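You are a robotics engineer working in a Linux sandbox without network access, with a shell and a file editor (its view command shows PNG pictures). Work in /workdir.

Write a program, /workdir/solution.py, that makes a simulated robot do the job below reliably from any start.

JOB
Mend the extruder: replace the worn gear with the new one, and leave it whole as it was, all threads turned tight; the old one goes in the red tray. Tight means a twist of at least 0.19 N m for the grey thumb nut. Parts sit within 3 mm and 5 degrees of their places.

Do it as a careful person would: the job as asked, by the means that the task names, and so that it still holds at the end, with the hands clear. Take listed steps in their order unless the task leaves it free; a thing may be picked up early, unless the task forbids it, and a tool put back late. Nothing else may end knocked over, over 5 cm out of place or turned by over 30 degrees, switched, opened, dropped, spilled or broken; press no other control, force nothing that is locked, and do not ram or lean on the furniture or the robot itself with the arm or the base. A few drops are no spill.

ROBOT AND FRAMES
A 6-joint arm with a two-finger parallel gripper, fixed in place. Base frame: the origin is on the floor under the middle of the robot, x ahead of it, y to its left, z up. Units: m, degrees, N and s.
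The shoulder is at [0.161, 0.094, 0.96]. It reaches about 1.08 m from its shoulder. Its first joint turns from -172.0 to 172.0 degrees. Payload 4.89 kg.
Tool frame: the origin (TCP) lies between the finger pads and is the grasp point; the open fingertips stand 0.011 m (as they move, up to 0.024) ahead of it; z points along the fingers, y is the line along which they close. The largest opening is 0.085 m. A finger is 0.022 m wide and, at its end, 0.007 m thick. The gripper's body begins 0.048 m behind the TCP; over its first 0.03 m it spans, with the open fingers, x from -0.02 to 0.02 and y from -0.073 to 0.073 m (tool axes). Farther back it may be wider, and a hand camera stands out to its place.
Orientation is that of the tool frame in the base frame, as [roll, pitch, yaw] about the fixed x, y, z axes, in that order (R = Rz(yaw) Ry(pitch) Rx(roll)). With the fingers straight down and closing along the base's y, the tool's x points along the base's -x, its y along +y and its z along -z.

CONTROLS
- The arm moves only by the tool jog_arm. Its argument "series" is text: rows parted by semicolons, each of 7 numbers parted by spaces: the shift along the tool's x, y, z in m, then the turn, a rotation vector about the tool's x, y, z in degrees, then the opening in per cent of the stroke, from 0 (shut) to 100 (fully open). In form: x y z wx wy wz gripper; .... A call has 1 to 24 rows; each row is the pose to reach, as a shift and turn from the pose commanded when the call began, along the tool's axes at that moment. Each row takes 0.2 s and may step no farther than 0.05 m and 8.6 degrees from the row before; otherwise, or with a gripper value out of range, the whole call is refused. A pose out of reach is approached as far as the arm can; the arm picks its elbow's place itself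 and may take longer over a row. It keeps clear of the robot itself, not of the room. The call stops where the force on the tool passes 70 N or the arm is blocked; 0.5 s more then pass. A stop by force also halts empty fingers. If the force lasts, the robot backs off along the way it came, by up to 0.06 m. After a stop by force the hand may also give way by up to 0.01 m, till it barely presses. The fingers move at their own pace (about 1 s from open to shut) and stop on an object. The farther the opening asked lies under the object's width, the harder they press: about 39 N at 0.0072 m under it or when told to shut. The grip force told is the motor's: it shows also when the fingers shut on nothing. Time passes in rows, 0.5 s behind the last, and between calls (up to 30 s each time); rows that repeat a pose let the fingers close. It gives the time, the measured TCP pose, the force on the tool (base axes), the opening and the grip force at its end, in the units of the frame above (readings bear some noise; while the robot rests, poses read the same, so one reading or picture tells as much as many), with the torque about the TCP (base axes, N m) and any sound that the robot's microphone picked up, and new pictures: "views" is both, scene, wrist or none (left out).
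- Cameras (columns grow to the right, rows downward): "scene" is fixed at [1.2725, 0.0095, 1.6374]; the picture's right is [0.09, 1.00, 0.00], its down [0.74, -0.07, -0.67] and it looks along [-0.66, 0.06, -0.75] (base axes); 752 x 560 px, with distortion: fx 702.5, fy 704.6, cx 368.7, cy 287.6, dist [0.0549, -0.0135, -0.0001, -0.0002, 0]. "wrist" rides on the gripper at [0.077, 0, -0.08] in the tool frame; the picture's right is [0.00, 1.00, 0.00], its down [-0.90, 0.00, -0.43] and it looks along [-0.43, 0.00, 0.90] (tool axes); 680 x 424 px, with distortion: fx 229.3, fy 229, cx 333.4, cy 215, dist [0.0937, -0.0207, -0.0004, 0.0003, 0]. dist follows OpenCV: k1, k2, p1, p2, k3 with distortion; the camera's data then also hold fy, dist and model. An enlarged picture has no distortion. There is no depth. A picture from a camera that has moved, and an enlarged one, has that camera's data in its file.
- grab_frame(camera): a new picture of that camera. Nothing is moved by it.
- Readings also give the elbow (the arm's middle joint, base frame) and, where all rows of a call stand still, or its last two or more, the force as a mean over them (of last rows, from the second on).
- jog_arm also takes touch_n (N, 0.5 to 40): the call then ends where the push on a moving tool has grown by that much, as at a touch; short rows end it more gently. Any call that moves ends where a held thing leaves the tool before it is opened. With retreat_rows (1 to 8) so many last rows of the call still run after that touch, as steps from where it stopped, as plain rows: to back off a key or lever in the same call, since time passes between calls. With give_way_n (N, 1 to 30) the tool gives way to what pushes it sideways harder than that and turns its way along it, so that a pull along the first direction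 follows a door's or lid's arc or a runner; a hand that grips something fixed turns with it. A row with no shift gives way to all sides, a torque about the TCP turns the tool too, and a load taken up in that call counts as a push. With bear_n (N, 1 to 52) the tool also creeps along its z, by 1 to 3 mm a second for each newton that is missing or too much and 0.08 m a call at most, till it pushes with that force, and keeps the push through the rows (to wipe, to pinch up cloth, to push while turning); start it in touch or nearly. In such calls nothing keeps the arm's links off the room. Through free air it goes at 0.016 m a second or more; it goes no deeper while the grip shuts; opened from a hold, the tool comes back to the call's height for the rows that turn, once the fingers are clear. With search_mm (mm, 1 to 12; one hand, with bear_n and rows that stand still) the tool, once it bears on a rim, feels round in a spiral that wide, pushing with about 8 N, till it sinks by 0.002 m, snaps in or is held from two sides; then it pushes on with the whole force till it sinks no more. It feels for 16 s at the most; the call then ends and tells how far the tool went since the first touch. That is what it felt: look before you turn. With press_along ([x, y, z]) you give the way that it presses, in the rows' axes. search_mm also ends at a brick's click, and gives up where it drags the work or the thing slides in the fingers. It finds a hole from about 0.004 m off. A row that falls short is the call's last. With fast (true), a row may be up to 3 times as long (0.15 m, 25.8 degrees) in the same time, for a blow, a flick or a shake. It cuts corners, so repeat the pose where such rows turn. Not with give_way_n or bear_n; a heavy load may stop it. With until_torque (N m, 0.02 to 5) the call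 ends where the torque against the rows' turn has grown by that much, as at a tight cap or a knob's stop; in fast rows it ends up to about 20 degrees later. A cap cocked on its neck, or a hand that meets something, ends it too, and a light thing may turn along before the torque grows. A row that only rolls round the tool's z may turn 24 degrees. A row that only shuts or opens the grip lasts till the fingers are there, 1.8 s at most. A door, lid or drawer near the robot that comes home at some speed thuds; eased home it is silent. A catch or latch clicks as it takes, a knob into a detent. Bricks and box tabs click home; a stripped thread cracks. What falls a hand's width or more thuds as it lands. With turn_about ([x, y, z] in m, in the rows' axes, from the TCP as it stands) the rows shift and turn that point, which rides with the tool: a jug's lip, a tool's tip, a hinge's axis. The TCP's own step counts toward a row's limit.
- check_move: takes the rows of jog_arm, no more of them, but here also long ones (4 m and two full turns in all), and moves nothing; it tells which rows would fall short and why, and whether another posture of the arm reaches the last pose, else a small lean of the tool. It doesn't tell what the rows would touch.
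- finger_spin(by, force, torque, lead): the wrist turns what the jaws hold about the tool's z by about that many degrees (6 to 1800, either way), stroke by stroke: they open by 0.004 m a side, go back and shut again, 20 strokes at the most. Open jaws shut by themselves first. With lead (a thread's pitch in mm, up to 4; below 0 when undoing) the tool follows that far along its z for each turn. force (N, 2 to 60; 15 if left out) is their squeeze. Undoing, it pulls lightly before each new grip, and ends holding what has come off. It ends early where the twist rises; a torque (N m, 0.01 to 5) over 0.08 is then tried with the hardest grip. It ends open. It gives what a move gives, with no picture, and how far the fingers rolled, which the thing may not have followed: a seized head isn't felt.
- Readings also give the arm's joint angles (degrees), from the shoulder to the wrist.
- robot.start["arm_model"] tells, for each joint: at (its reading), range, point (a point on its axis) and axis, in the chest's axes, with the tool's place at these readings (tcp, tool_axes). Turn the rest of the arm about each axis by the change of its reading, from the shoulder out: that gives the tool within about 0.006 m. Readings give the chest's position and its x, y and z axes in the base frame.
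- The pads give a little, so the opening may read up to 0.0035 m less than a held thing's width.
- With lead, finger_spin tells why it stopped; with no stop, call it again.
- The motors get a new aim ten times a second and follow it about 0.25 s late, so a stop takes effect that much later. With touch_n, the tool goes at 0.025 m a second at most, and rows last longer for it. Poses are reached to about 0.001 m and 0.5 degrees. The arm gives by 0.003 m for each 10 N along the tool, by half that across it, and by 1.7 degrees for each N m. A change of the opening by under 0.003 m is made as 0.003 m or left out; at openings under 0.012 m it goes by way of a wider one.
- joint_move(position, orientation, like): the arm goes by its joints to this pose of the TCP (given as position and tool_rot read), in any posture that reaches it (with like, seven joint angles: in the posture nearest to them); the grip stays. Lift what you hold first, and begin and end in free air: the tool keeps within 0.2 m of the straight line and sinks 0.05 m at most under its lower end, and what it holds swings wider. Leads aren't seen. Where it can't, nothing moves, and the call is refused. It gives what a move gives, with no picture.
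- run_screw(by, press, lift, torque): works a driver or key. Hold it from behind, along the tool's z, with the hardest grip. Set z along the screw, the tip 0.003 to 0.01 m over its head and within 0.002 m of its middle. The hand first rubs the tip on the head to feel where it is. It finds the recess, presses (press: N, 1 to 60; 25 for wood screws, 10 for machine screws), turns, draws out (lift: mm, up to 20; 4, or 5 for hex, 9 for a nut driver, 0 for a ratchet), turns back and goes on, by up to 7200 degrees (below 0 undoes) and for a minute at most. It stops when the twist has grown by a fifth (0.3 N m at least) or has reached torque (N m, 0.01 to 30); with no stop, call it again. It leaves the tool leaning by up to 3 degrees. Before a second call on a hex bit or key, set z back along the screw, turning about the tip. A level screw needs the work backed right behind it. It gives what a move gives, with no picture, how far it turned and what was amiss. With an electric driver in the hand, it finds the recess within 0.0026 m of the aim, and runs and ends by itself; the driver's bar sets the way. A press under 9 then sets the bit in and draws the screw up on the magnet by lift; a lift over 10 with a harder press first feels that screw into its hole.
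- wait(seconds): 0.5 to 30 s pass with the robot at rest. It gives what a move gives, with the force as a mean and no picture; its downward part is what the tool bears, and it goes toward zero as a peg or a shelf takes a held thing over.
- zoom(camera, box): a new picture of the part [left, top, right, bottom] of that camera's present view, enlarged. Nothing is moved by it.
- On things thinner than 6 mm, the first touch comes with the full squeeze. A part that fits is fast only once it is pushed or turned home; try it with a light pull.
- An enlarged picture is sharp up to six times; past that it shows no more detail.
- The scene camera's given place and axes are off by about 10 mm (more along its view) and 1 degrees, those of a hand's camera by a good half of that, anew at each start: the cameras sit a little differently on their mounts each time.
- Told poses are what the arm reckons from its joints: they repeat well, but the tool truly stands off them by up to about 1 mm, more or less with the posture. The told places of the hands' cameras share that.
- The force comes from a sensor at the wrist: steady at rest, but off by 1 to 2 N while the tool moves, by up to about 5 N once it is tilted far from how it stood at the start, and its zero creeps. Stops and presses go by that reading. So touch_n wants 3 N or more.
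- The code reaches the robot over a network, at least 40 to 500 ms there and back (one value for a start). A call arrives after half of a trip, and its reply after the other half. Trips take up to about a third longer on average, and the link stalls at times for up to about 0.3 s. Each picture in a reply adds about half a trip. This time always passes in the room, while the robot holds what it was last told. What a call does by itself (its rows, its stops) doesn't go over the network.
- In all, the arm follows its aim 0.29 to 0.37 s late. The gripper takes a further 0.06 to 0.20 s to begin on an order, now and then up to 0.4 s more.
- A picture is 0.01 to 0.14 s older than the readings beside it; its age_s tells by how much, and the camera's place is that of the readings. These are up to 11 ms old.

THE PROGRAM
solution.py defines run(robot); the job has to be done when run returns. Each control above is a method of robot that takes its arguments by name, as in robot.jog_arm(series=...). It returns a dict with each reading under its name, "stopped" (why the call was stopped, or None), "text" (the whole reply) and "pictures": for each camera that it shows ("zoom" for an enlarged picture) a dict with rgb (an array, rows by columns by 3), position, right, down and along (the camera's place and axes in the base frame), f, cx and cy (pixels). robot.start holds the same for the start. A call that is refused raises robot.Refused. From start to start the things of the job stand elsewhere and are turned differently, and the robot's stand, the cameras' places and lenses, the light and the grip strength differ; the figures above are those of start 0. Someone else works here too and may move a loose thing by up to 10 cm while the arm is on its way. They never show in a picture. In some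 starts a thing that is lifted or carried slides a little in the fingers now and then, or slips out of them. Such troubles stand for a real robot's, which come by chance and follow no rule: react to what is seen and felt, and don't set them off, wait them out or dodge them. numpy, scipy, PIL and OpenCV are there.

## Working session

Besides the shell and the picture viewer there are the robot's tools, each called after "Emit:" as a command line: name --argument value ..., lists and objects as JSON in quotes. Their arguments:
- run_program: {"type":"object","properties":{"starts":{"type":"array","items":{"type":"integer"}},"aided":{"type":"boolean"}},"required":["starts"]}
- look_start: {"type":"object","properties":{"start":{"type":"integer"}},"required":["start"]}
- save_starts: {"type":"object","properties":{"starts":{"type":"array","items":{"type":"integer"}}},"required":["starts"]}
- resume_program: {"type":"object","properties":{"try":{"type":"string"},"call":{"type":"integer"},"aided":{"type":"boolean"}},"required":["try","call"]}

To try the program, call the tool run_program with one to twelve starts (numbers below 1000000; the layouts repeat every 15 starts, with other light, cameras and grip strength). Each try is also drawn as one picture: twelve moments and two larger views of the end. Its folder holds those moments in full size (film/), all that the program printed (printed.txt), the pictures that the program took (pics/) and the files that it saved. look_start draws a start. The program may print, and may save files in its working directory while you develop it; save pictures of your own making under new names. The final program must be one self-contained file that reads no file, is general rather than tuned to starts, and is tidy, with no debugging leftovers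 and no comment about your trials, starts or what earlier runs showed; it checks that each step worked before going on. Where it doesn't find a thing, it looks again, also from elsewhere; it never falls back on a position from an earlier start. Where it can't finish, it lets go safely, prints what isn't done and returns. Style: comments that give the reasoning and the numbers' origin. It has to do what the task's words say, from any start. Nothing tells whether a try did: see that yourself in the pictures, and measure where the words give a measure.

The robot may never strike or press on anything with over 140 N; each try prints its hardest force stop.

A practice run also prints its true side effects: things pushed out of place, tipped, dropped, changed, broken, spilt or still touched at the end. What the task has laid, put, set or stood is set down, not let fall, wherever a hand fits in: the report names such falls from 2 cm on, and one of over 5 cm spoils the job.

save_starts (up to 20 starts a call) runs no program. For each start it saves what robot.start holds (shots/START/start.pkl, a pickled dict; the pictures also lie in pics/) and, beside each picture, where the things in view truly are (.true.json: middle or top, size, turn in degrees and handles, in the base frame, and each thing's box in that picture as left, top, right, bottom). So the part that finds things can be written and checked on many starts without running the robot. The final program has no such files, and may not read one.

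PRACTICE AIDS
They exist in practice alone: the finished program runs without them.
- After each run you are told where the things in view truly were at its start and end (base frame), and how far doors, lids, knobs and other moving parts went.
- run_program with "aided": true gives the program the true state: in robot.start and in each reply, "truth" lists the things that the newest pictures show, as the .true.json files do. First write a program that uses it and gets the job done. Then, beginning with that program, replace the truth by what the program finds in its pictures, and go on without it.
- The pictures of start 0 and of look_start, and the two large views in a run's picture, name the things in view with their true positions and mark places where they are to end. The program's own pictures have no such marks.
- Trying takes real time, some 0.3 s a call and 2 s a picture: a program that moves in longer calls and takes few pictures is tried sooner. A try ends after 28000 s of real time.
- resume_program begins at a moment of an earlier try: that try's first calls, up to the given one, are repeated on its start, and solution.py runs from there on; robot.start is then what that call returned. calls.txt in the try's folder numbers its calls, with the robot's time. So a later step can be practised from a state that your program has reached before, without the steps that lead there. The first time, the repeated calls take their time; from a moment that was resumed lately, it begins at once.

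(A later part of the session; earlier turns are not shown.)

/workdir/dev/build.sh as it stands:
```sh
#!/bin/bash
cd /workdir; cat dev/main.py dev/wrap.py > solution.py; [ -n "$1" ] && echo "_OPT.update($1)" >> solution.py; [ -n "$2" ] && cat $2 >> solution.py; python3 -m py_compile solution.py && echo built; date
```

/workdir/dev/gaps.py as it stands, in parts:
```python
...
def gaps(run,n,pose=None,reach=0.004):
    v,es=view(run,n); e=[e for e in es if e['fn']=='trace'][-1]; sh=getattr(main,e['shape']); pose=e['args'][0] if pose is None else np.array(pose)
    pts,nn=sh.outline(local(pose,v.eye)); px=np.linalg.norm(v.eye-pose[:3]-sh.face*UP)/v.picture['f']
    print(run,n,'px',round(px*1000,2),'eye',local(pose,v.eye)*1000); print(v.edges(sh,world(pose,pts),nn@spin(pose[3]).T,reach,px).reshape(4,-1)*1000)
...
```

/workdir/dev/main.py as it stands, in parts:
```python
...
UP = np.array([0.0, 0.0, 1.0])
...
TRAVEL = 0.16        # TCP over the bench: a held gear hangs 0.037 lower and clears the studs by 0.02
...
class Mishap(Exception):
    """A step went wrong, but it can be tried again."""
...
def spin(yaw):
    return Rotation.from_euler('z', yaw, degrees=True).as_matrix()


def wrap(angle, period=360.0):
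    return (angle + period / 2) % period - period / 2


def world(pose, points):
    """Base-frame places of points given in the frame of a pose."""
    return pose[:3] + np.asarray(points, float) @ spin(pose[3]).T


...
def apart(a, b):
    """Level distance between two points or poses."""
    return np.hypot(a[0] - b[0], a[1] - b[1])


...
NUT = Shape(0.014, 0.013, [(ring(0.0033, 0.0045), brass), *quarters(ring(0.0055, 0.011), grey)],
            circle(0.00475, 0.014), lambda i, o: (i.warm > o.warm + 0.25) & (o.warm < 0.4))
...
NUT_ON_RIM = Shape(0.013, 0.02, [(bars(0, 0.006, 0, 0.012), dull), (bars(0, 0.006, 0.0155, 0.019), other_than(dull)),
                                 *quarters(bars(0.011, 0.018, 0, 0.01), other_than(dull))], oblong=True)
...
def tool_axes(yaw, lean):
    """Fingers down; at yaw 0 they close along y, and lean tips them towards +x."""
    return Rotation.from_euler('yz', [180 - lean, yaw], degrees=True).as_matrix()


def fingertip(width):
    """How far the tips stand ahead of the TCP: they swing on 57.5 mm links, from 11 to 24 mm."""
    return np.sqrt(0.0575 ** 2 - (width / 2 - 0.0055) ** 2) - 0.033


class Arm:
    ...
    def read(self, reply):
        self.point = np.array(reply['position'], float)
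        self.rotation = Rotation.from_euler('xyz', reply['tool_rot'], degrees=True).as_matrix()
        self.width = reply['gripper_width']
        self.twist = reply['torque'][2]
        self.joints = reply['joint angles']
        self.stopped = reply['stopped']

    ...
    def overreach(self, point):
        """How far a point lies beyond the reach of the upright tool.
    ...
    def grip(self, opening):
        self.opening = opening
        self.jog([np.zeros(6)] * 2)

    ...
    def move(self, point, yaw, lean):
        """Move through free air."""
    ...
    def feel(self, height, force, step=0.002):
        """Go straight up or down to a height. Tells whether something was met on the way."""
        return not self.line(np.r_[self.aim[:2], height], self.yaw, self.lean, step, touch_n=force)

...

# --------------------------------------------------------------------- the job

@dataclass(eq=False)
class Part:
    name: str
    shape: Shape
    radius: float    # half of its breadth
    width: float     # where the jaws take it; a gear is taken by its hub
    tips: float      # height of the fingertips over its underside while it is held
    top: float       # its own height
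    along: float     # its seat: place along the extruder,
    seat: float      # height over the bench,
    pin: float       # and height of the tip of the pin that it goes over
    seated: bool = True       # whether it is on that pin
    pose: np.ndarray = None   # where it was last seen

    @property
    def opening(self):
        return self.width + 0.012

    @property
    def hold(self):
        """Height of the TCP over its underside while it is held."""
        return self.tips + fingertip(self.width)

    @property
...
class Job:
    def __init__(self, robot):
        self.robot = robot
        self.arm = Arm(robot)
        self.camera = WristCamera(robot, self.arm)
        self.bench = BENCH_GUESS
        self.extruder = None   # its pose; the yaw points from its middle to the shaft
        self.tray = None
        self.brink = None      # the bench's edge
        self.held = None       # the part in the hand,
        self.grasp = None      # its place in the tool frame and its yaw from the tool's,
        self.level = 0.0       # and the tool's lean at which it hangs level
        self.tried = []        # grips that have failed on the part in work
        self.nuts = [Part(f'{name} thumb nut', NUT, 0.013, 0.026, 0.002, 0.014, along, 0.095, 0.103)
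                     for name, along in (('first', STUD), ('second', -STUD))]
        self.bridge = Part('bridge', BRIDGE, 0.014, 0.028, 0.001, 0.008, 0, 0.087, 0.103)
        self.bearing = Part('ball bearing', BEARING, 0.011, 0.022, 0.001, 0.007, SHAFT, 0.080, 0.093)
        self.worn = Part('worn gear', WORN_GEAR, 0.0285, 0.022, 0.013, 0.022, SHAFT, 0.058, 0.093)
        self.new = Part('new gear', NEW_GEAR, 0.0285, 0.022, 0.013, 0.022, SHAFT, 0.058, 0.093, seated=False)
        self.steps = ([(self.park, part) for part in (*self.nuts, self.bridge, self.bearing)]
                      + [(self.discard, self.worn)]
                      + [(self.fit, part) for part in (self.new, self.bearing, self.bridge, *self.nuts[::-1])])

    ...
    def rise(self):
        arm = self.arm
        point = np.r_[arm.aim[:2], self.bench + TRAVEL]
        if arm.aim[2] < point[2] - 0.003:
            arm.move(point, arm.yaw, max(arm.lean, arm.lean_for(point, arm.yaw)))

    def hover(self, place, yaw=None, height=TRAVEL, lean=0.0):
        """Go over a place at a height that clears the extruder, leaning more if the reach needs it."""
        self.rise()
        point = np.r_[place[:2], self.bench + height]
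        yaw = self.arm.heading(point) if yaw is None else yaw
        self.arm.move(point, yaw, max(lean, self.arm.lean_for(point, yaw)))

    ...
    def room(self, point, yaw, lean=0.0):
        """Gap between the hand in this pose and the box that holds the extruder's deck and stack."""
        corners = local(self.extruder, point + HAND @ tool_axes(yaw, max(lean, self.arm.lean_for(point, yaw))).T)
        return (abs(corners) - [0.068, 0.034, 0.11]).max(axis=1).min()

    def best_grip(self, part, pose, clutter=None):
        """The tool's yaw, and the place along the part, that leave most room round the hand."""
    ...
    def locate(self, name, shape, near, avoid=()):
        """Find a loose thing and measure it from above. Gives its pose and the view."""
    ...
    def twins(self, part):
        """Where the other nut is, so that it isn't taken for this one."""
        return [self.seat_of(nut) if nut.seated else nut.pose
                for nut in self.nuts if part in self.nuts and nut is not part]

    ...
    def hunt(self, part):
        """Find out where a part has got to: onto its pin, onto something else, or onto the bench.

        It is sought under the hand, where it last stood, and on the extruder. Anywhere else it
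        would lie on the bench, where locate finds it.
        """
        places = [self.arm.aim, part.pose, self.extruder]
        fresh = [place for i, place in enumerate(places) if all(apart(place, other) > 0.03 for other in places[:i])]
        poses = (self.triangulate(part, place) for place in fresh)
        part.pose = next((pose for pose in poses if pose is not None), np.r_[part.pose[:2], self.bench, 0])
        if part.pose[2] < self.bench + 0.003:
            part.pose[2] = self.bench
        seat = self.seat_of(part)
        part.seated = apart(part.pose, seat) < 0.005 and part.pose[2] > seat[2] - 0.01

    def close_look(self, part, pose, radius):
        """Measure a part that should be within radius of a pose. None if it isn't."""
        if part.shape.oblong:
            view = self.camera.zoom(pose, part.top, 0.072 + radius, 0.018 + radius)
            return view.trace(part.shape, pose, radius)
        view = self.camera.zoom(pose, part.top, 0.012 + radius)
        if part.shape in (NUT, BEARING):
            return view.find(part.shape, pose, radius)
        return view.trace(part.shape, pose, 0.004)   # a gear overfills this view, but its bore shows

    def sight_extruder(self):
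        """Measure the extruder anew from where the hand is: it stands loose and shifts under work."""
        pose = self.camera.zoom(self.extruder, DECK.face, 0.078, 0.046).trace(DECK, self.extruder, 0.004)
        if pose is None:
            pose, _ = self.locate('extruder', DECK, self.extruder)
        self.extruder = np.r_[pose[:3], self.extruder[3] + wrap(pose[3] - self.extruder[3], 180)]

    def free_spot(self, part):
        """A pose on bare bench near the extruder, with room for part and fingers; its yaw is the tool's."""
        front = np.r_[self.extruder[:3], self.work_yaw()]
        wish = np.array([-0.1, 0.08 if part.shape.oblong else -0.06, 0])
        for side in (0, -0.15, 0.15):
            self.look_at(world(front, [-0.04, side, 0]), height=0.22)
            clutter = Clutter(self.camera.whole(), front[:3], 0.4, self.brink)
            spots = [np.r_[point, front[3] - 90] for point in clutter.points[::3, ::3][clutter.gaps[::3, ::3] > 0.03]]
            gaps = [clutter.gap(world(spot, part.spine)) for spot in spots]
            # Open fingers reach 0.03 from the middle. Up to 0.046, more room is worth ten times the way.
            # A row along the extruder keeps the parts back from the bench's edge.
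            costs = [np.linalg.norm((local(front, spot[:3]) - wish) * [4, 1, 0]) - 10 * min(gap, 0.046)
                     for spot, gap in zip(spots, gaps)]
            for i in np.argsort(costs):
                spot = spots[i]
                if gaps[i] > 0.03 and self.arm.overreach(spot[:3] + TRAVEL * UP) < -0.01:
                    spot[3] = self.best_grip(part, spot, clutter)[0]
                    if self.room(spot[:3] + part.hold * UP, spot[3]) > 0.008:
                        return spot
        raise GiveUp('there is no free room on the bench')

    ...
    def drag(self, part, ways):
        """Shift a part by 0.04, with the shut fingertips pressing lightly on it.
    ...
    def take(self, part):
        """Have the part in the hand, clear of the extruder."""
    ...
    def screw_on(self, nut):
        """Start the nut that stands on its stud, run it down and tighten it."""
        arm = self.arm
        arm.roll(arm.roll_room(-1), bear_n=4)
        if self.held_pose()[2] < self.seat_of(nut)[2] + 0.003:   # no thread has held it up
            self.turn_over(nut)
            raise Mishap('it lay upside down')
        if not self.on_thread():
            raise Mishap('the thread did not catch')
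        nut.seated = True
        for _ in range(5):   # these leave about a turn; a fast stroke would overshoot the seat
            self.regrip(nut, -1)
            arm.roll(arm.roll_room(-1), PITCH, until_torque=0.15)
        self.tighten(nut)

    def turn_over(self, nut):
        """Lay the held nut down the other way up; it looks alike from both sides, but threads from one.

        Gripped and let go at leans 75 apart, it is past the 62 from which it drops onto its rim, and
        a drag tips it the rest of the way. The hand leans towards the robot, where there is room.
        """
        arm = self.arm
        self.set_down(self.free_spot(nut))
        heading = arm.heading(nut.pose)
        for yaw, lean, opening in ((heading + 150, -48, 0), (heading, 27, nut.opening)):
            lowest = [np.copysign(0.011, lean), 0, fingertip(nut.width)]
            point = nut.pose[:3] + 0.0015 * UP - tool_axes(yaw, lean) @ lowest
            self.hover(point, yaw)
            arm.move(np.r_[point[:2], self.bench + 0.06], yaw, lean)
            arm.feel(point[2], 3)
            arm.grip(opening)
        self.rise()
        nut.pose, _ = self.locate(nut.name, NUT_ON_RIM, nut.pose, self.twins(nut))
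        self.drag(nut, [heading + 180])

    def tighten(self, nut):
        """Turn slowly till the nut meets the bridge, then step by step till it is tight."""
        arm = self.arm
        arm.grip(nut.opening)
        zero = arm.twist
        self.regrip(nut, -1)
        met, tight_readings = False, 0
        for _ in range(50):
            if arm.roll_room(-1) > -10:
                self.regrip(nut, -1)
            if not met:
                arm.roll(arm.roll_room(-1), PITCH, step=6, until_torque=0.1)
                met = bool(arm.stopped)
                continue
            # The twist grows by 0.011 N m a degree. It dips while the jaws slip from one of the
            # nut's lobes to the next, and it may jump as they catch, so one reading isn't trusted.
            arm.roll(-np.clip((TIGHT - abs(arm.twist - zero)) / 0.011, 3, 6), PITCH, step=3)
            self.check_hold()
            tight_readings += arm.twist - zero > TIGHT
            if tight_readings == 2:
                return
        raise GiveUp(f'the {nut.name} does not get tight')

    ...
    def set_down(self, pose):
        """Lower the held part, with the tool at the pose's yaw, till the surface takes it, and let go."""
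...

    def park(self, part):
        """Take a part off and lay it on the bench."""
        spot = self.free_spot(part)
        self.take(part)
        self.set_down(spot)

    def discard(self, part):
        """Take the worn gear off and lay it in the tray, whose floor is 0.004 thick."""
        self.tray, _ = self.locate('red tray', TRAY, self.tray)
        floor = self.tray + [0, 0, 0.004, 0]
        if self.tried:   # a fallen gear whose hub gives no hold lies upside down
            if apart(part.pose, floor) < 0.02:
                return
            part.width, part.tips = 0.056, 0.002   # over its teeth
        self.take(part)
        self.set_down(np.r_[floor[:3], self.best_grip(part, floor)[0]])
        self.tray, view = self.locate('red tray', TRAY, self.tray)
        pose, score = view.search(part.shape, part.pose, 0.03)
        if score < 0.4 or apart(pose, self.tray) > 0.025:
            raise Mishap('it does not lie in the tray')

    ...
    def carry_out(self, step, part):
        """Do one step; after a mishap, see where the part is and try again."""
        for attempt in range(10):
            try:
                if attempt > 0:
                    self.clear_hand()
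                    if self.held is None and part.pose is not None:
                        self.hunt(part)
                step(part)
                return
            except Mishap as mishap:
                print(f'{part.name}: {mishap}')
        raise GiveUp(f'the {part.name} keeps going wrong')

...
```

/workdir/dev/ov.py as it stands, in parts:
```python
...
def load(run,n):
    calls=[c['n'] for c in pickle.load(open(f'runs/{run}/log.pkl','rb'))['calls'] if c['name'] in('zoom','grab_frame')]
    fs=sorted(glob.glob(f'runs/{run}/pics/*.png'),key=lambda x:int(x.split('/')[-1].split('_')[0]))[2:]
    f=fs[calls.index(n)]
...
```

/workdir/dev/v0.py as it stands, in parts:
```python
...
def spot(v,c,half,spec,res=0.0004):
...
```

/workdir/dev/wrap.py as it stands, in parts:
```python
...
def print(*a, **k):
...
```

View /workdir/pics/a.png

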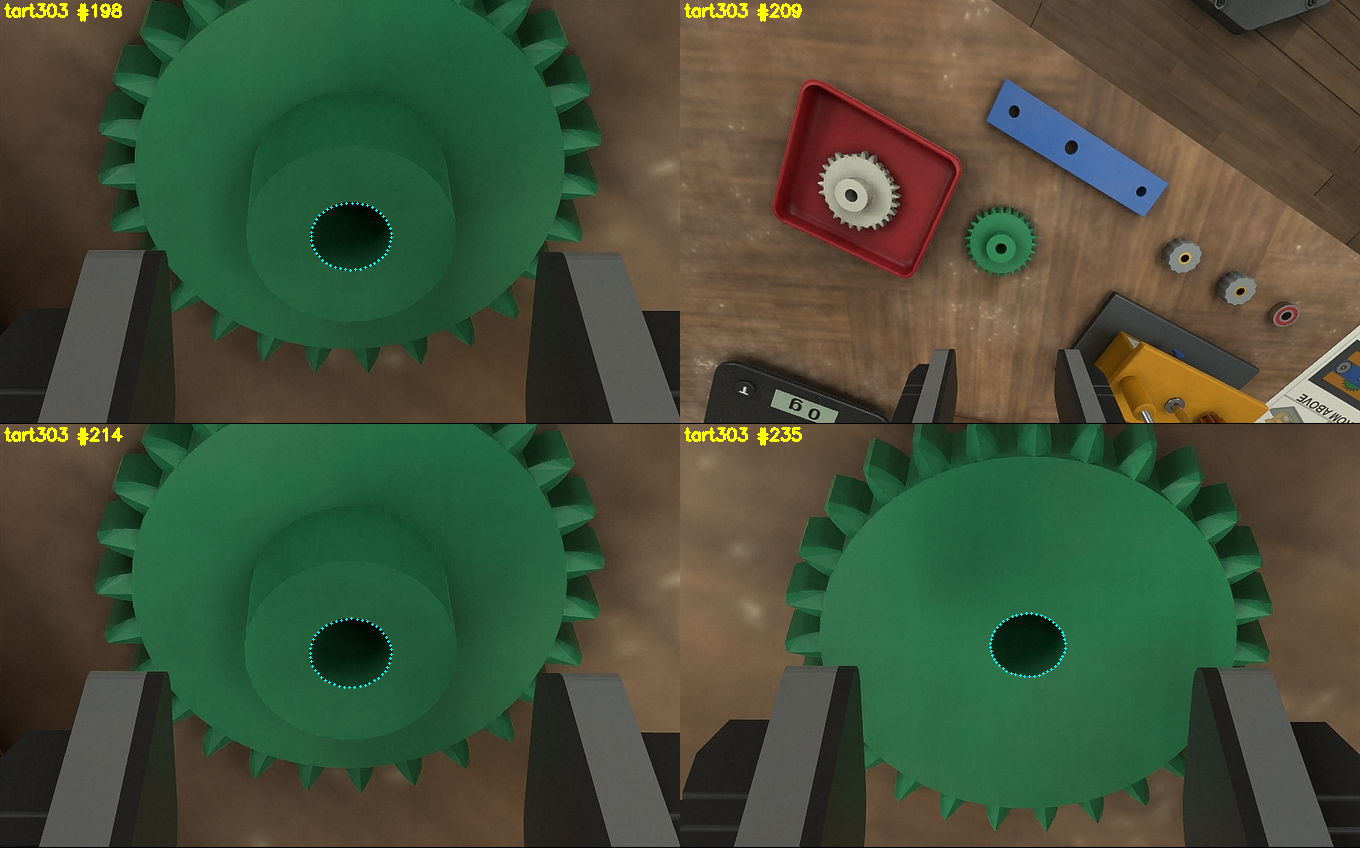

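```bash
cd /workdir && cp dev/main.py dev/main_v5.py && python3 - <<'EOF'
s=open('dev/main.py').read()
def rep(a,b,n=1):
    global s
    assert s.count(a)==n,(a,s.count(a))
    s=s.replace(a,b)
rep('''    width: float     # where the jaws take it; a gear is taken by its hub
''','''    width: float     # where the jaws take it
''')
rep('''    pose: np.ndarray = None   # where it was last seen

''','''    pose: np.ndarray = None   # where it was last seen
    flipped: bool = False     # whether it is known to lie upside down

''')
rep('''# --------------------------------------------------------------------- the job

''','''# --------------------------------------------------------------------- the job

BY_HUB, BY_TEETH = (0.022, 0.013), (0.056, 0.002)   # width and tips of the two grips on a gear


''')
rep("WORN_GEAR, 0.0285, 0.022, 0.013, 0.022,","WORN_GEAR, 0.0285, *BY_HUB, 0.022,")
rep("NEW_GEAR, 0.0285, 0.022, 0.013, 0.022,","NEW_GEAR, 0.0285, *BY_HUB, 0.022,")
rep('''        part.seated = apart(part.pose, seat) < 0.005 and part.pose[2] > seat[2] - 0.01

''','''        part.seated = apart(part.pose, seat) < 0.005 and part.pose[2] > seat[2] - 0.01
        part.flipped = False
        if part in (self.worn, self.new):
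            part.width, part.tips = BY_HUB
            if part.pose[2] < self.bench + 0.02:
                self.feel_for_hub(part)

    def feel_for_hub(self, gear):
        """Tell whether a gear has fallen upside down: fingers that stand on its disc then shut on nothing."""
        arm = self.arm
        gear.pose, _ = self.locate(gear.name, gear.shape, gear.pose)
        arm.opening = gear.opening
        self.hover(gear.pose, self.best_grip(gear, gear.pose)[0])
        arm.feel(self.bench + gear.hold - 0.004, 3, step=0.005)
        disc = arm.point[2] - fingertip(gear.opening)
        arm.move(arm.aim + 0.003 * UP, arm.yaw, arm.lean)
        arm.grip(0)
        if arm.width < 0.01 and disc < self.bench + 0.03:   # any higher, the hand has met something else
            gear.flipped, gear.pose[2] = True, max(disc - gear.top, self.bench)
            gear.width, gear.tips = BY_TEETH
        arm.grip(gear.opening)

''')
rep('''        wish = np.array([-0.1, 0.08 if part.shape.oblong else -0.06, 0])
''','''        wish = np.array([-0.1, 0.08 if part.shape.oblong else -0.06, 0])
        need = max(part.opening / 2 + 0.01, 0.03)   # as far as the open fingers, or a gear's teeth, reach
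        lane = (0, 0.07, 0.14) if part.flipped else ()   # to turn it over, the hand leans towards the robot
''')
rep("clutter.gaps[::3, ::3] > 0.03]]","clutter.gaps[::3, ::3] > need]]")
rep('''            # Open fingers reach 0.03 from the middle. Up to 0.046, more room is worth ten times the way.
            # A row along the extruder keeps the parts back from the bench's edge.
''','''            # Up to 0.016 more room is worth ten times the way. A row along the extruder keeps the
            # parts back from the bench's edge.
''')
rep("- 10 * min(gap, 0.046)","- 10 * min(gap, need + 0.016)")
rep('''                if gaps[i] > 0.03 and self.arm.overreach(spot[:3] + TRAVEL * UP) < -0.01:
                    spot[3] = self.best_grip(part, spot, clutter)[0]
                    if self.room(spot[:3] + part.hold * UP, spot[3]) > 0.008:
                        return spot
''','''                if gaps[i] > need and self.arm.overreach(spot[:3] + TRAVEL * UP) < -0.01:
                    spot[3] = self.best_grip(part, spot, clutter)[0]
                    point, heading = spot[:3] + part.hold * UP, self.arm.heading(spot)
                    hands = [(point, spot[3])] + [(point - back * spin(heading)[:, 0], heading) for back in lane]
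                    if min(self.room(*hand) for hand in hands) > 0.008:
                        return spot
''')
rep('''            self.turn_over(nut)
            raise Mishap('it lay upside down')
''','''            nut.flipped = True   # it looks alike from both sides, but threads from one
            raise Mishap('it lies upside down')
''')
a=s.index('    def turn_over(self, nut):'); b=s.index('    def tighten(self, nut):')
s=s[:a]+s[b:]
rep('''    def park(self, part):
''','''    def turn_over(self, part):
        """Lay the held part down the other way up: take it anew leaning one way, and let go leaning the other.

        By its centre of mass, a gear falls over from a turn of 104 on. A nut drops onto its rim from
        62 on, and a drag tips it the rest of the way. Both times the wrist lies towards the robot.
        """
        arm = self.arm
        self.set_down(self.free_spot(part))
        heading = arm.heading(part.pose)
        # The part is taken a little beyond its middle, and let go so that it falls back onto its place.
        grips = zip((heading - 170, heading), (-48, 27) if part.shape is NUT else (-63, 50),
                    np.array([0.15, 1]) * part.radius, (0, part.opening))
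        for yaw, lean, ahead, opening in grips:
            lowest = [np.copysign(0.011, lean), 0, fingertip(part.width)]   # corner of the fingertips
            point = world(np.r_[part.pose[:3], heading], [ahead, 0, 0.0015]) - tool_axes(yaw, lean) @ lowest
            self.hover(point, yaw)
            arm.move(np.r_[point[:2], self.bench + 0.07], yaw, lean)
            arm.feel(point[2], 3)
            arm.grip(opening)
        self.rise()
        if part.shape is NUT:
            part.pose, _ = self.locate(part.name, NUT_ON_RIM, part.pose, self.twins(part))
            self.drag(part, [heading + 180])

    def park(self, part):
''')
rep('''        if self.tried:   # a fallen gear whose hub gives no hold lies upside down
            if apart(part.pose, floor) < 0.02:
                return
            part.width, part.tips = 0.056, 0.002   # over its teeth
''','''        if part.flipped and apart(part.pose, floor) < 0.02:   # it has fallen in, and the fingers don't fit round it
            return
''')
rep('''        self.take(part)
        yaw = wrap(self.extruder[3] - self.grasp[3])''','''        self.take(part)
        if part.flipped:
            self.turn_over(part)
            raise Mishap('it had to be turned over')
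        yaw = wrap(self.extruder[3] - self.grasp[3])''')
rep("for attempt in range(10):","for attempt in range(12):")
open('dev/main.py','w').write(s)
EOF
python3 dev/mkresume.py 038_start303 220 && dev/build.sh "" dev/x_resume.py
```

```text
5 new gear [0.8203, -0.1004, 0.8005, -90.0328] [0.7803, -0.2907, 0.8005, 0.0]
built
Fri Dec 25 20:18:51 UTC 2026
```

Emit:
resume_program --try "038_start303" --call 220 --aided true

```text
start 303: the program ran to its end; ended at 592 s after 95 calls; force stops 0; side effects: none; picture: runs/039_start303/film.png
truly, at the start (base frame, m): new gear middle [0.78, -0.289, 0.811], turned 104.0 degrees; ball bearing middle [0.82, -0.108, 0.884], turned -90.0 degrees; blue bridge middle [0.82, -0.1, 0.891], turned -90.0 degrees; grey thumb nut middle [0.82, -0.046, 0.902], turned -90.0 degrees; grey thumb nut middle [0.82, -0.154, 0.902], turned -90.0 degrees; worn gear middle [0.82, -0.108, 0.869], turned -90.0 degrees; tray top [0.79, -0.395, 0.804], turned -90.0 degrees
truly, at the end (base frame, m): new gear middle [0.82, -0.109, 0.869], turned 55.0 degrees; ball bearing middle [0.719, -0.039, 0.803], turned -93.0 degrees; blue bridge middle [0.696, -0.272, 0.804], turned -90.0 degrees; grey thumb nut middle [0.721, -0.098, 0.807], turned 53.0 degrees; grey thumb nut middle [0.721, -0.158, 0.807], turned 47.0 degrees; worn gear middle [0.795, -0.4, 0.815], turned -88.0 degrees; tray top [0.79, -0.395, 0.804], turned -90.0 degrees; extruder middle [0.82, -0.1, 0.851], turned -90.0 degrees; grey printed cover middle [0.975, -0.04, 0.815], turned -90.0 degrees; extruder leaflet middle [0.797, 0.181, 0.8], turned -92.0 degrees; sanding block middle [0.99, -0.2, 0.815], turned -75.0 degrees; red tray middle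 [0.79, -0.395, 0.81], turned -90.0 degrees; green misprint middle [1.03, 0.045, 0.817], turned -90.0 degrees; purple misprint middle [1.01, 0.1, 0.818], turned -90.0 degrees
truly, parts that move: kitchen scale tare button slides from 0 (shut) to 2 (open) mm: -0 at the start, -0 to -0 on the way, -0 at the end; brass insert of the orange mount slides from 0 (shut) to 10 (open) mm: 0 at the start, 0 to 0 on the way, 0 at the end
#51 new gear: it had to be turned over
#94 The new gear is in, both nuts are tight and the worn gear lies in the tray.
#94 END t=592 calls=94
```

```bash
cd /workdir && grep -v "< search\|> close_look\|> locate\|< trace\|< close_look" runs/039_start303/trace.txt | cut -c1-190 | head -62; python3 - <<'EOF'
import pickle,re
L=pickle.load(open('/workdir/runs/039_start303/log.pkl','rb'))
for c in L['calls'][36:52]:
    r=c['reply']; print(c['n'],c['name'],r['position'],r['tool_rot'],r['gripper_width'],r['wrist_force'],r['joint angles'],(r['stopped'] or '')[:30], re.findall('sound.*|microphone.*',r['text']))
EOF
```

```text
> clear_hand   [#0 t=0]
> hunt new gear  [#2 t=424]
 > triangulate new gear [0.8184 -0.1130 0.9602]  [#2 t=424]
 > triangulate new gear [0.7803 -0.2907 0.8005 0.0000]  [#6 t=430]
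 < triangulate  -> [0.8045 -0.2477 0.8045 0.0000]
 > feel_for_hub new gear  [#10 t=439]
  < locate  -> ([0.8019 -0.2456 0.8045 0.0000],view)
  < best_grip new gear [0.8019 -0.2456 0.8045 0.0000] -> (-48.3136,0)
  < feel 0.8337 3 -> True p=[0.8019 -0.2457 0.8457] tw=0.01 w=0.0328 j6=20 stopped in row 24: the force on the tool changed b
< hunt  -> None pose=[0.8019 -0.2456 0.8005 0.0000] seated=False
> carry_out fit new gear  [#17 t=455]
 > fit new gear  [#17 t=455]
  > take new gear  [#17 t=455]
   > pick_up new gear  [#17 t=455]
    < locate  -> ([0.8035 -0.2463 0.8005 0.0000],view)
    < best_grip new gear [0.8035 -0.2463 0.8005 0.0000] view -> (-48.3214,0)
    > close_on new gear -48.3214 0.0000 0  [#23 t=466]
     < settle [0.8035 -0.2462 0.8464] -48.3214 0.0000 -> None miss=[0.0451 0.4809 -0.4150]
     < feel 0.8224 4 -> False p=[0.8033 -0.2457 0.8222] tw=0.02 w=0.0680 j6=20 
  > turn_over new gear  [#30 t=475]
   > free_spot new gear  [#30 t=475]
    < best_grip new gear [0.7743 -0.2484 0.8005 -90.0328] view -> (25.8319,0)
    < best_grip new gear [0.7743 -0.2544 0.8005 -90.0328] view -> (-4.5964,0)
   < free_spot  -> [0.7743 -0.2544 0.8005 -4.5964]
   > set_down [0.7743 -0.2544 0.8005 -4.5964]  [#32 t=477]
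    < feel 0.8306 3 -> False p=[0.7740 -0.2544 0.8303] tw=0.01 w=0.0573 j6=-25 
    < feel 0.7976 3 -> True p=[0.7741 -0.2545 0.8225] tw=0.00 w=0.0573 j6=-25 stopped in row 6: the force on the tool changed by
    > let_go   [#36 t=485]
   < feel 0.8208 3 -> False p=[0.7659 -0.2531 0.8206] tw=0.07 w=0.0687 j6=166 
   < feel 0.8232 3 -> True p=[0.7938 -0.2602 0.8355] tw=0.02 w=0.0573 j6=-8 stopped in row 20: the force on the tool changed b
** new gear: it had to be turned over
 > clear_hand   [#51 t=525]
 > hunt new gear  [#53 t=528]
  > triangulate new gear [0.7938 -0.2607 0.9605]  [#53 t=528]
  < triangulate  -> [0.7790 -0.2588 0.7985 0.0000]
  > feel_for_hub new gear  [#57 t=535]
   < locate  -> ([0.7790 -0.2605 0.8005 0.0000],view)
   < best_grip new gear [0.7790 -0.2605 0.8005 0.0000] -> (-19.9081,0)
   < feel 0.8337 3 -> False p=[0.7790 -0.2600 0.8335] tw=0.02 w=0.0349 j6=-10 
 < hunt  -> None pose=[0.7790 -0.2605 0.8005 0.0000] seated=False
 > fit new gear  [#65 t=551]
  > take new gear  [#65 t=551]
   > pick_up new gear  [#65 t=551]
    < locate  -> ([0.7791 -0.2598 0.8005 -0.0000],view)
    < best_grip new gear [0.7791 -0.2598 0.8005 -0.0000] view -> (-19.8542,0)
    > close_on new gear -19.8542 0.0000 0  [#71 t=560]
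     < settle [0.7791 -0.2595 0.8507] -19.8542 0.0000 -> None miss=[0.0666 0.0255 -0.3364]
     < feel 0.8377 4 -> False p=[0.7790 -0.2596 0.8376] tw=0.02 w=0.0336 j6=-10 
  > has_slid   [#77 t=568]
  < has_slid  -> False
  > sight_extruder   [#78 t=568]
  > thread_on new gear [0.8203 -0.1081 0.8958] -0.0328  [#79 t=568]
   < settle [0.8203 -0.1081 0.9348] -0.0328 0.0000 -> None miss=[-0.1674 0.1556 -0.5990]
   < feel 0.8918 5 -> True p=[0.8203 -0.1083 0.9031] tw=-0.09 w=0.0220 j6=-18 stopped in row 19: the force on the tool changed b
   > mesh 0.8958  [#82 t=575]
    < feel 0.8918 5 -> True p=[0.8202 -0.1087 0.9055] tw=-0.06 w=0.0220 j6=-21 stopped in row 5: the force on the tool changed by
    < feel 0.8918 5 -> True p=[0.8201 -0.1086 0.9065] tw=0.00 w=0.0220 j6=-24 stopped in row 4: the force on the tool changed by
    < feel 0.8918 5 -> True p=[0.8199 -0.1093 0.8958] tw=0.04 w=0.0220 j6=-27 stopped in row 9: the force on the tool changed by
  < thread_on  -> True
  > let_go   [#88 t=584]
> stand_clear   [#91 t=587]
 > clear_hand   [#91 t=587]
37 jog_arm [0.7741, -0.2545, 0.8225] [180.0, 0.1, 175.1] 0.0687 [0.3, 0.6, -0.6] [-29.8, 45.7, 0.0, 73.7, 119.4, 90.0, -24.9]  []
38 jog_arm [0.7736, -0.2542, 0.9607] [180.0, 0.1, 175.1] 0.0687 [-0.1, 0.3, -1.3] [-29.8, 38.3, 0.0, 65.1, 103.5, 90.0, -24.9]  []
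39 jog_arm [0.7671, -0.2528, 0.9603] [-179.9, 0.0, 10.7] 0.0687 [0.7, 0.8, -1.0] [-30.0, 37.6, 0.0, 66.4, 103.8, 89.9, 139.3]  []
40 jog_arm [0.7663, -0.2535, 0.9605] [-179.8, 0.0, -9.4] 0.0687 [0.2, 0.6, -0.8] [-30.1, 37.4, 0.0, 66.6, 103.9, 89.8, 159.3]  []
41 jog_arm [0.766, -0.2527, 0.8712] [-179.9, -62.7, -9.9] 0.0687 [-2.0, -0.1, -0.4] [-38.0, 46.6, 0.0, 108.9, 215.1, 65.1, 166.2]  []
42 jog_arm [0.7662, -0.253, 0.8228] [-179.8, -62.8, -9.9] 0.0687 [-2.2, 0.1, -1.1] [-38.1, 53.0, 0.0, 107.3, 219.9, 65.0, 166.2]  []
43 jog_arm [0.7659, -0.2531, 0.8206] [-179.8, -62.8, -9.9] 0.0687 [-2.2, -0.6, -0.9] [-38.1, 53.2, 0.0, 107.2, 220.1, 65.0, 166.2]  []
44 jog_arm [0.7658, -0.2531, 0.8207] [-179.8, -62.8, -9.9] 0.0573 [-2.4, -0.4, -0.8] [-38.1, 53.2, 0.0, 107.2, 220.1, 65.0, 166.2]  []
45 jog_arm [0.7659, -0.2528, 0.9608] [179.8, 0.2, -9.4] 0.0573 [0.1, 0.2, -1.7] [-29.9, 37.4, 0.0, 66.5, 103.8, 90.2, 159.5]  []
46 jog_arm [0.793, -0.2598, 0.9606] [-179.8, 0.1, 153.4] 0.0573 [-0.8, 0.3, -1.0] [-29.4, 41.4, 0.0, 59.8, 101.3, 90.2, -2.8]  []
47 jog_arm [0.7942, -0.2604, 0.9604] [-179.8, 0.1, 160.3] 0.0573 [-0.3, 0.5, -1.0] [-29.4, 41.7, 0.0, 59.4, 101.2, 90.2, -9.6]  []
48 jog_arm [0.7935, -0.2602, 0.8706] [-179.8, 49.9, 160.5] 0.0573 [-2.6, -0.1, -1.3] [-32.5, 42.7, 0.0, 102.4, 194.3, 80.2, -8.5]  []
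49 jog_arm [0.7938, -0.2602, 0.8355] [-179.8, 49.9, 160.5] 0.0573 [-2.2, 0.2, -0.4] [-32.5, 46.8, 0.0, 102.0, 198.0, 80.3, -8.4] stopped in row 20: the force o []
50 jog_arm [0.7938, -0.2601, 0.8354] [-179.8, 49.9, 160.5] 0.0687 [-1.8, 0.3, -1.1] [-32.5, 46.8, 0.0, 102.0, 198.0, 80.3, -8.4]  []
51 jog_arm [0.7941, -0.2601, 0.9601] [-179.8, 49.9, 160.5] 0.0687 [-1.8, -0.3, -1.5] [-32.5, 33.3, 0.0, 101.2, 183.6, 80.3, -8.4]  []
52 jog_arm [0.794, -0.2601, 0.9602] [-179.8, 49.9, 160.5] 0.0687 [-1.9, 0.1, -1.6] [-32.5, 33.3, 0.0, 101.2, 183.7, 80.3, -8.4]  []
```

View /workdir/runs/039_start303/film.png

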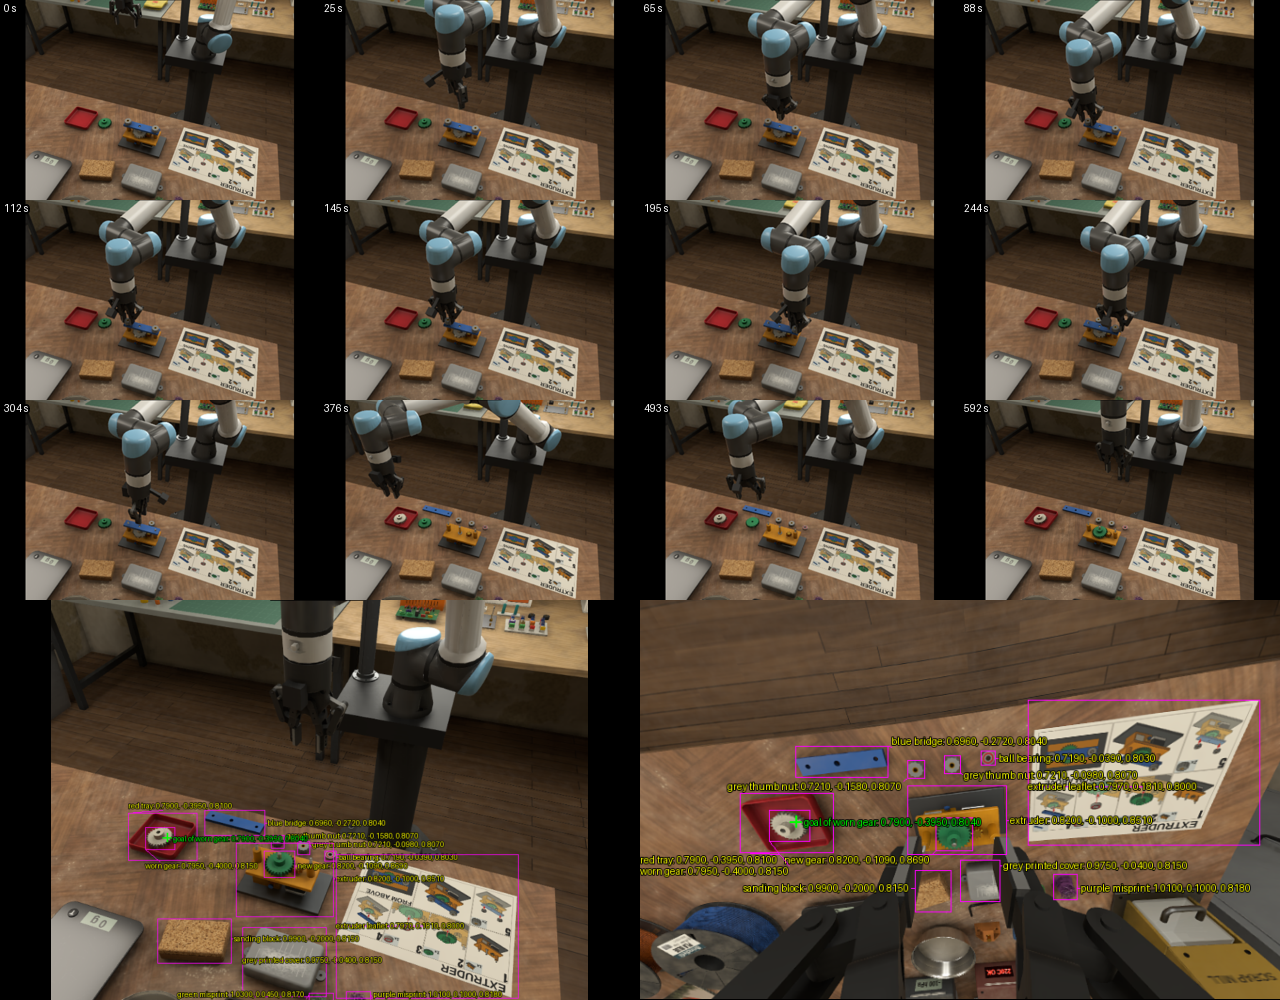

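```bash
cd /workdir && sed -i 's/grips = zip((heading - 170, heading)/grips = zip((heading - 165, heading)/' dev/main.py && cat > dev/x_flip.py <<'EOF'

_F = set()
_fit = Job.fit
def fit(self, part):
    if part in (self.new, self.nuts[0]) and part.name not in _F:
        _F.add(part.name)
        if part is self.new: part.width, part.tips = BY_TEETH
        part.flipped = True
        self.take(part); self.turn_over(part)
        t = self.robot.grab_frame(camera='wrist')['truth']
        print('FLIPPED', part.name, [(x['centre'], x.get('tilt')) for x in t if part.name.split()[-1] in x['name'] and apart(x['centre'], part.pose) < 0.05])
        raise Mishap('(harness)')
    _fit(self, part)
Job.fit = fit
EOF
dev/build.sh "" dev/x_flip.py; sed -n '/> carry_out fit bridge/,/> carry_out fit second/p' runs/038_start300/trace.txt | grep "close_look  ->\|settle\|feel.*5 ->\|DECK\|thread_on\|\*\*\|close_on" | cut -c1-170
```

```text
built
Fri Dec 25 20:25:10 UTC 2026
    < close_look  -> [0.6951 -0.1231 0.8003 89.7243]
    > close_on bridge -90.2757 0.0000 0  [#267 t=519]
     < settle [0.6951 -0.1231 0.8361] -90.2757 0.0000 -> None miss=[0.0684 0.1545 -0.4356]
    < close_look  -> [0.6951 -0.1229 0.8003 89.7158]
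   < close_look  -> [0.8199 0.0490 0.9351 269.7537]
   < trace DECK [0.8199 0.0490 0.8003 -90.0746] 0.0040 -> None q=(42, 1.9, 0.03) pic#276
   > locate extruder DECK [0.8199 0.0490 0.8003 -90.0746]  [#276 t=533]
    < search DECK [0.8199 0.0490 0.8003 -90.0746] 0.0500 () -> ([0.8204 0.0494 0.8003 -90.0000],1.0000) pic#278
    < trace DECK [0.8204 0.0494 0.8003 -90.0000] 0.0095 -> [0.8199 0.0490 0.8003 -90.1627] q=(56, 21.2, 0.0) pic#278
  > thread_on bridge [0.8199 0.0486 0.9122] 89.9843  [#278 t=537]
   < settle [0.8199 0.0486 0.9322] 89.9843 0.0000 -> None miss=[-0.1666 0.2389 0.5012]
   < feel 0.9082 5 -> True p=[0.8199 0.0490 0.9158] tw=-0.01 w=0.0279 j6=-96 stopped in row 12: the force on the tool changed b
    < close_look  -> [0.8198 0.0490 0.9069 269.5626]
   < settle [0.8199 0.0486 0.9322] 89.9843 0.0000 -> None miss=[-0.0666 0.1389 -0.3988]
   < feel 0.9082 5 -> True p=[0.8202 0.0489 0.9158] tw=-0.01 w=0.0279 j6=-96 stopped in row 11: the force on the tool changed b
    < close_look  -> [0.8204 0.0491 0.9073 269.5767]
   < settle [0.8208 0.0486 0.9322] 89.9843 0.0000 -> None miss=[-0.3666 0.2389 0.0012]
   < feel 0.9082 5 -> True p=[0.8207 0.0486 0.9158] tw=0.02 w=0.0279 j6=-96 stopped in row 12: the force on the tool changed b
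    < close_look  -> [0.8208 0.0492 0.9069 269.5765]
   < settle [0.8190 0.0486 0.9322] 89.9843 0.0000 -> None miss=[0.2334 0.6389 0.3012]
   < feel 0.9082 5 -> True p=[0.8193 0.0487 0.9159] tw=0.00 w=0.0279 j6=-96 stopped in row 11: the force on the tool changed b
    < close_look  -> [0.8196 0.0490 0.9067 269.7793]
   < settle [0.8203 0.0493 0.9322] 89.9843 0.0000 -> None miss=[-0.0166 0.0594 0.2012]
   < feel 0.9082 5 -> True p=[0.8206 0.0493 0.9160] tw=-0.01 w=0.0279 j6=-96 stopped in row 12: the force on the tool changed b
    < close_look  -> [0.8207 0.0498 0.9067 269.7605]
   < settle [0.8194 0.0478 0.9322] 89.9843 0.0000 -> None miss=[0.6834 0.4183 0.0012]
   < feel 0.9082 5 -> True p=[0.8197 0.0486 0.9159] tw=0.00 w=0.0279 j6=-96 stopped in row 12: the force on the tool changed b
    < close_look  -> [0.8194 0.0484 0.9070 269.8238]
   < settle [0.8194 0.0493 0.9322] 89.9843 0.0000 -> None miss=[0.2834 0.4594 -0.2988]
   < feel 0.9082 5 -> True p=[0.8196 0.0495 0.9158] tw=0.01 w=0.0279 j6=-96 stopped in row 12: the force on the tool changed b
    < close_look  -> [0.8200 0.0501 0.9070 269.7637]
   < settle [0.8203 0.0478 0.9322] 89.9843 0.0000 -> None miss=[0.2834 0.0183 0.0012]
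   < feel 0.9082 5 -> True p=[0.8206 0.0485 0.9157] tw=0.02 w=0.0279 j6=-96 stopped in row 12: the force on the tool changed b
    < close_look  -> [0.8209 0.0487 0.9075 269.7640]
  < thread_on  -> False
** bridge: it does not go over its pin
    < close_look  -> [0.6955 -0.1228 0.8003 -90.4008]
    > close_on bridge -90.4008 0.0000 0  [#341 t=652]
     < settle [0.6955 -0.1228 0.8361] -90.4008 0.0000 -> None miss=[-0.0444 0.2267 -0.3356]
    < close_look  -> [0.6958 -0.1229 0.8003 -90.5248]
   < close_look  -> [0.8200 0.0497 0.9347 -90.1681]
   < trace DECK [0.8199 0.0490 0.8003 -90.1627] 0.0040 -> None q=(42, 1.9, 0.01) pic#349
   > locate extruder DECK [0.8199 0.0490 0.8003 -90.1627]  [#349 t=662]
    < search DECK [0.8199 0.0490 0.8003 -90.1627] 0.0500 () -> ([0.8204 0.0495 0.8003 -90.0000],0.9750) pic#351
    < trace DECK [0.8204 0.0495 0.8003 -90.0000] 0.0095 -> [0.8198 0.0490 0.8003 -90.1712] q=(57, 23.7, -0.04) pic#351
  > thread_on bridge [0.8198 0.0492 0.9124] -90.2035  [#351 t=666]
   < settle [0.8198 0.0492 0.9324] -90.2035 0.0000 -> None miss=[0.3592 0.2954 -0.3994]
   < feel 0.9084 5 -> True p=[0.8208 0.0494 0.9130] tw=0.02 w=0.0279 j6=84 stopped in row 13: the force on the tool changed b
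  < thread_on  -> True
```

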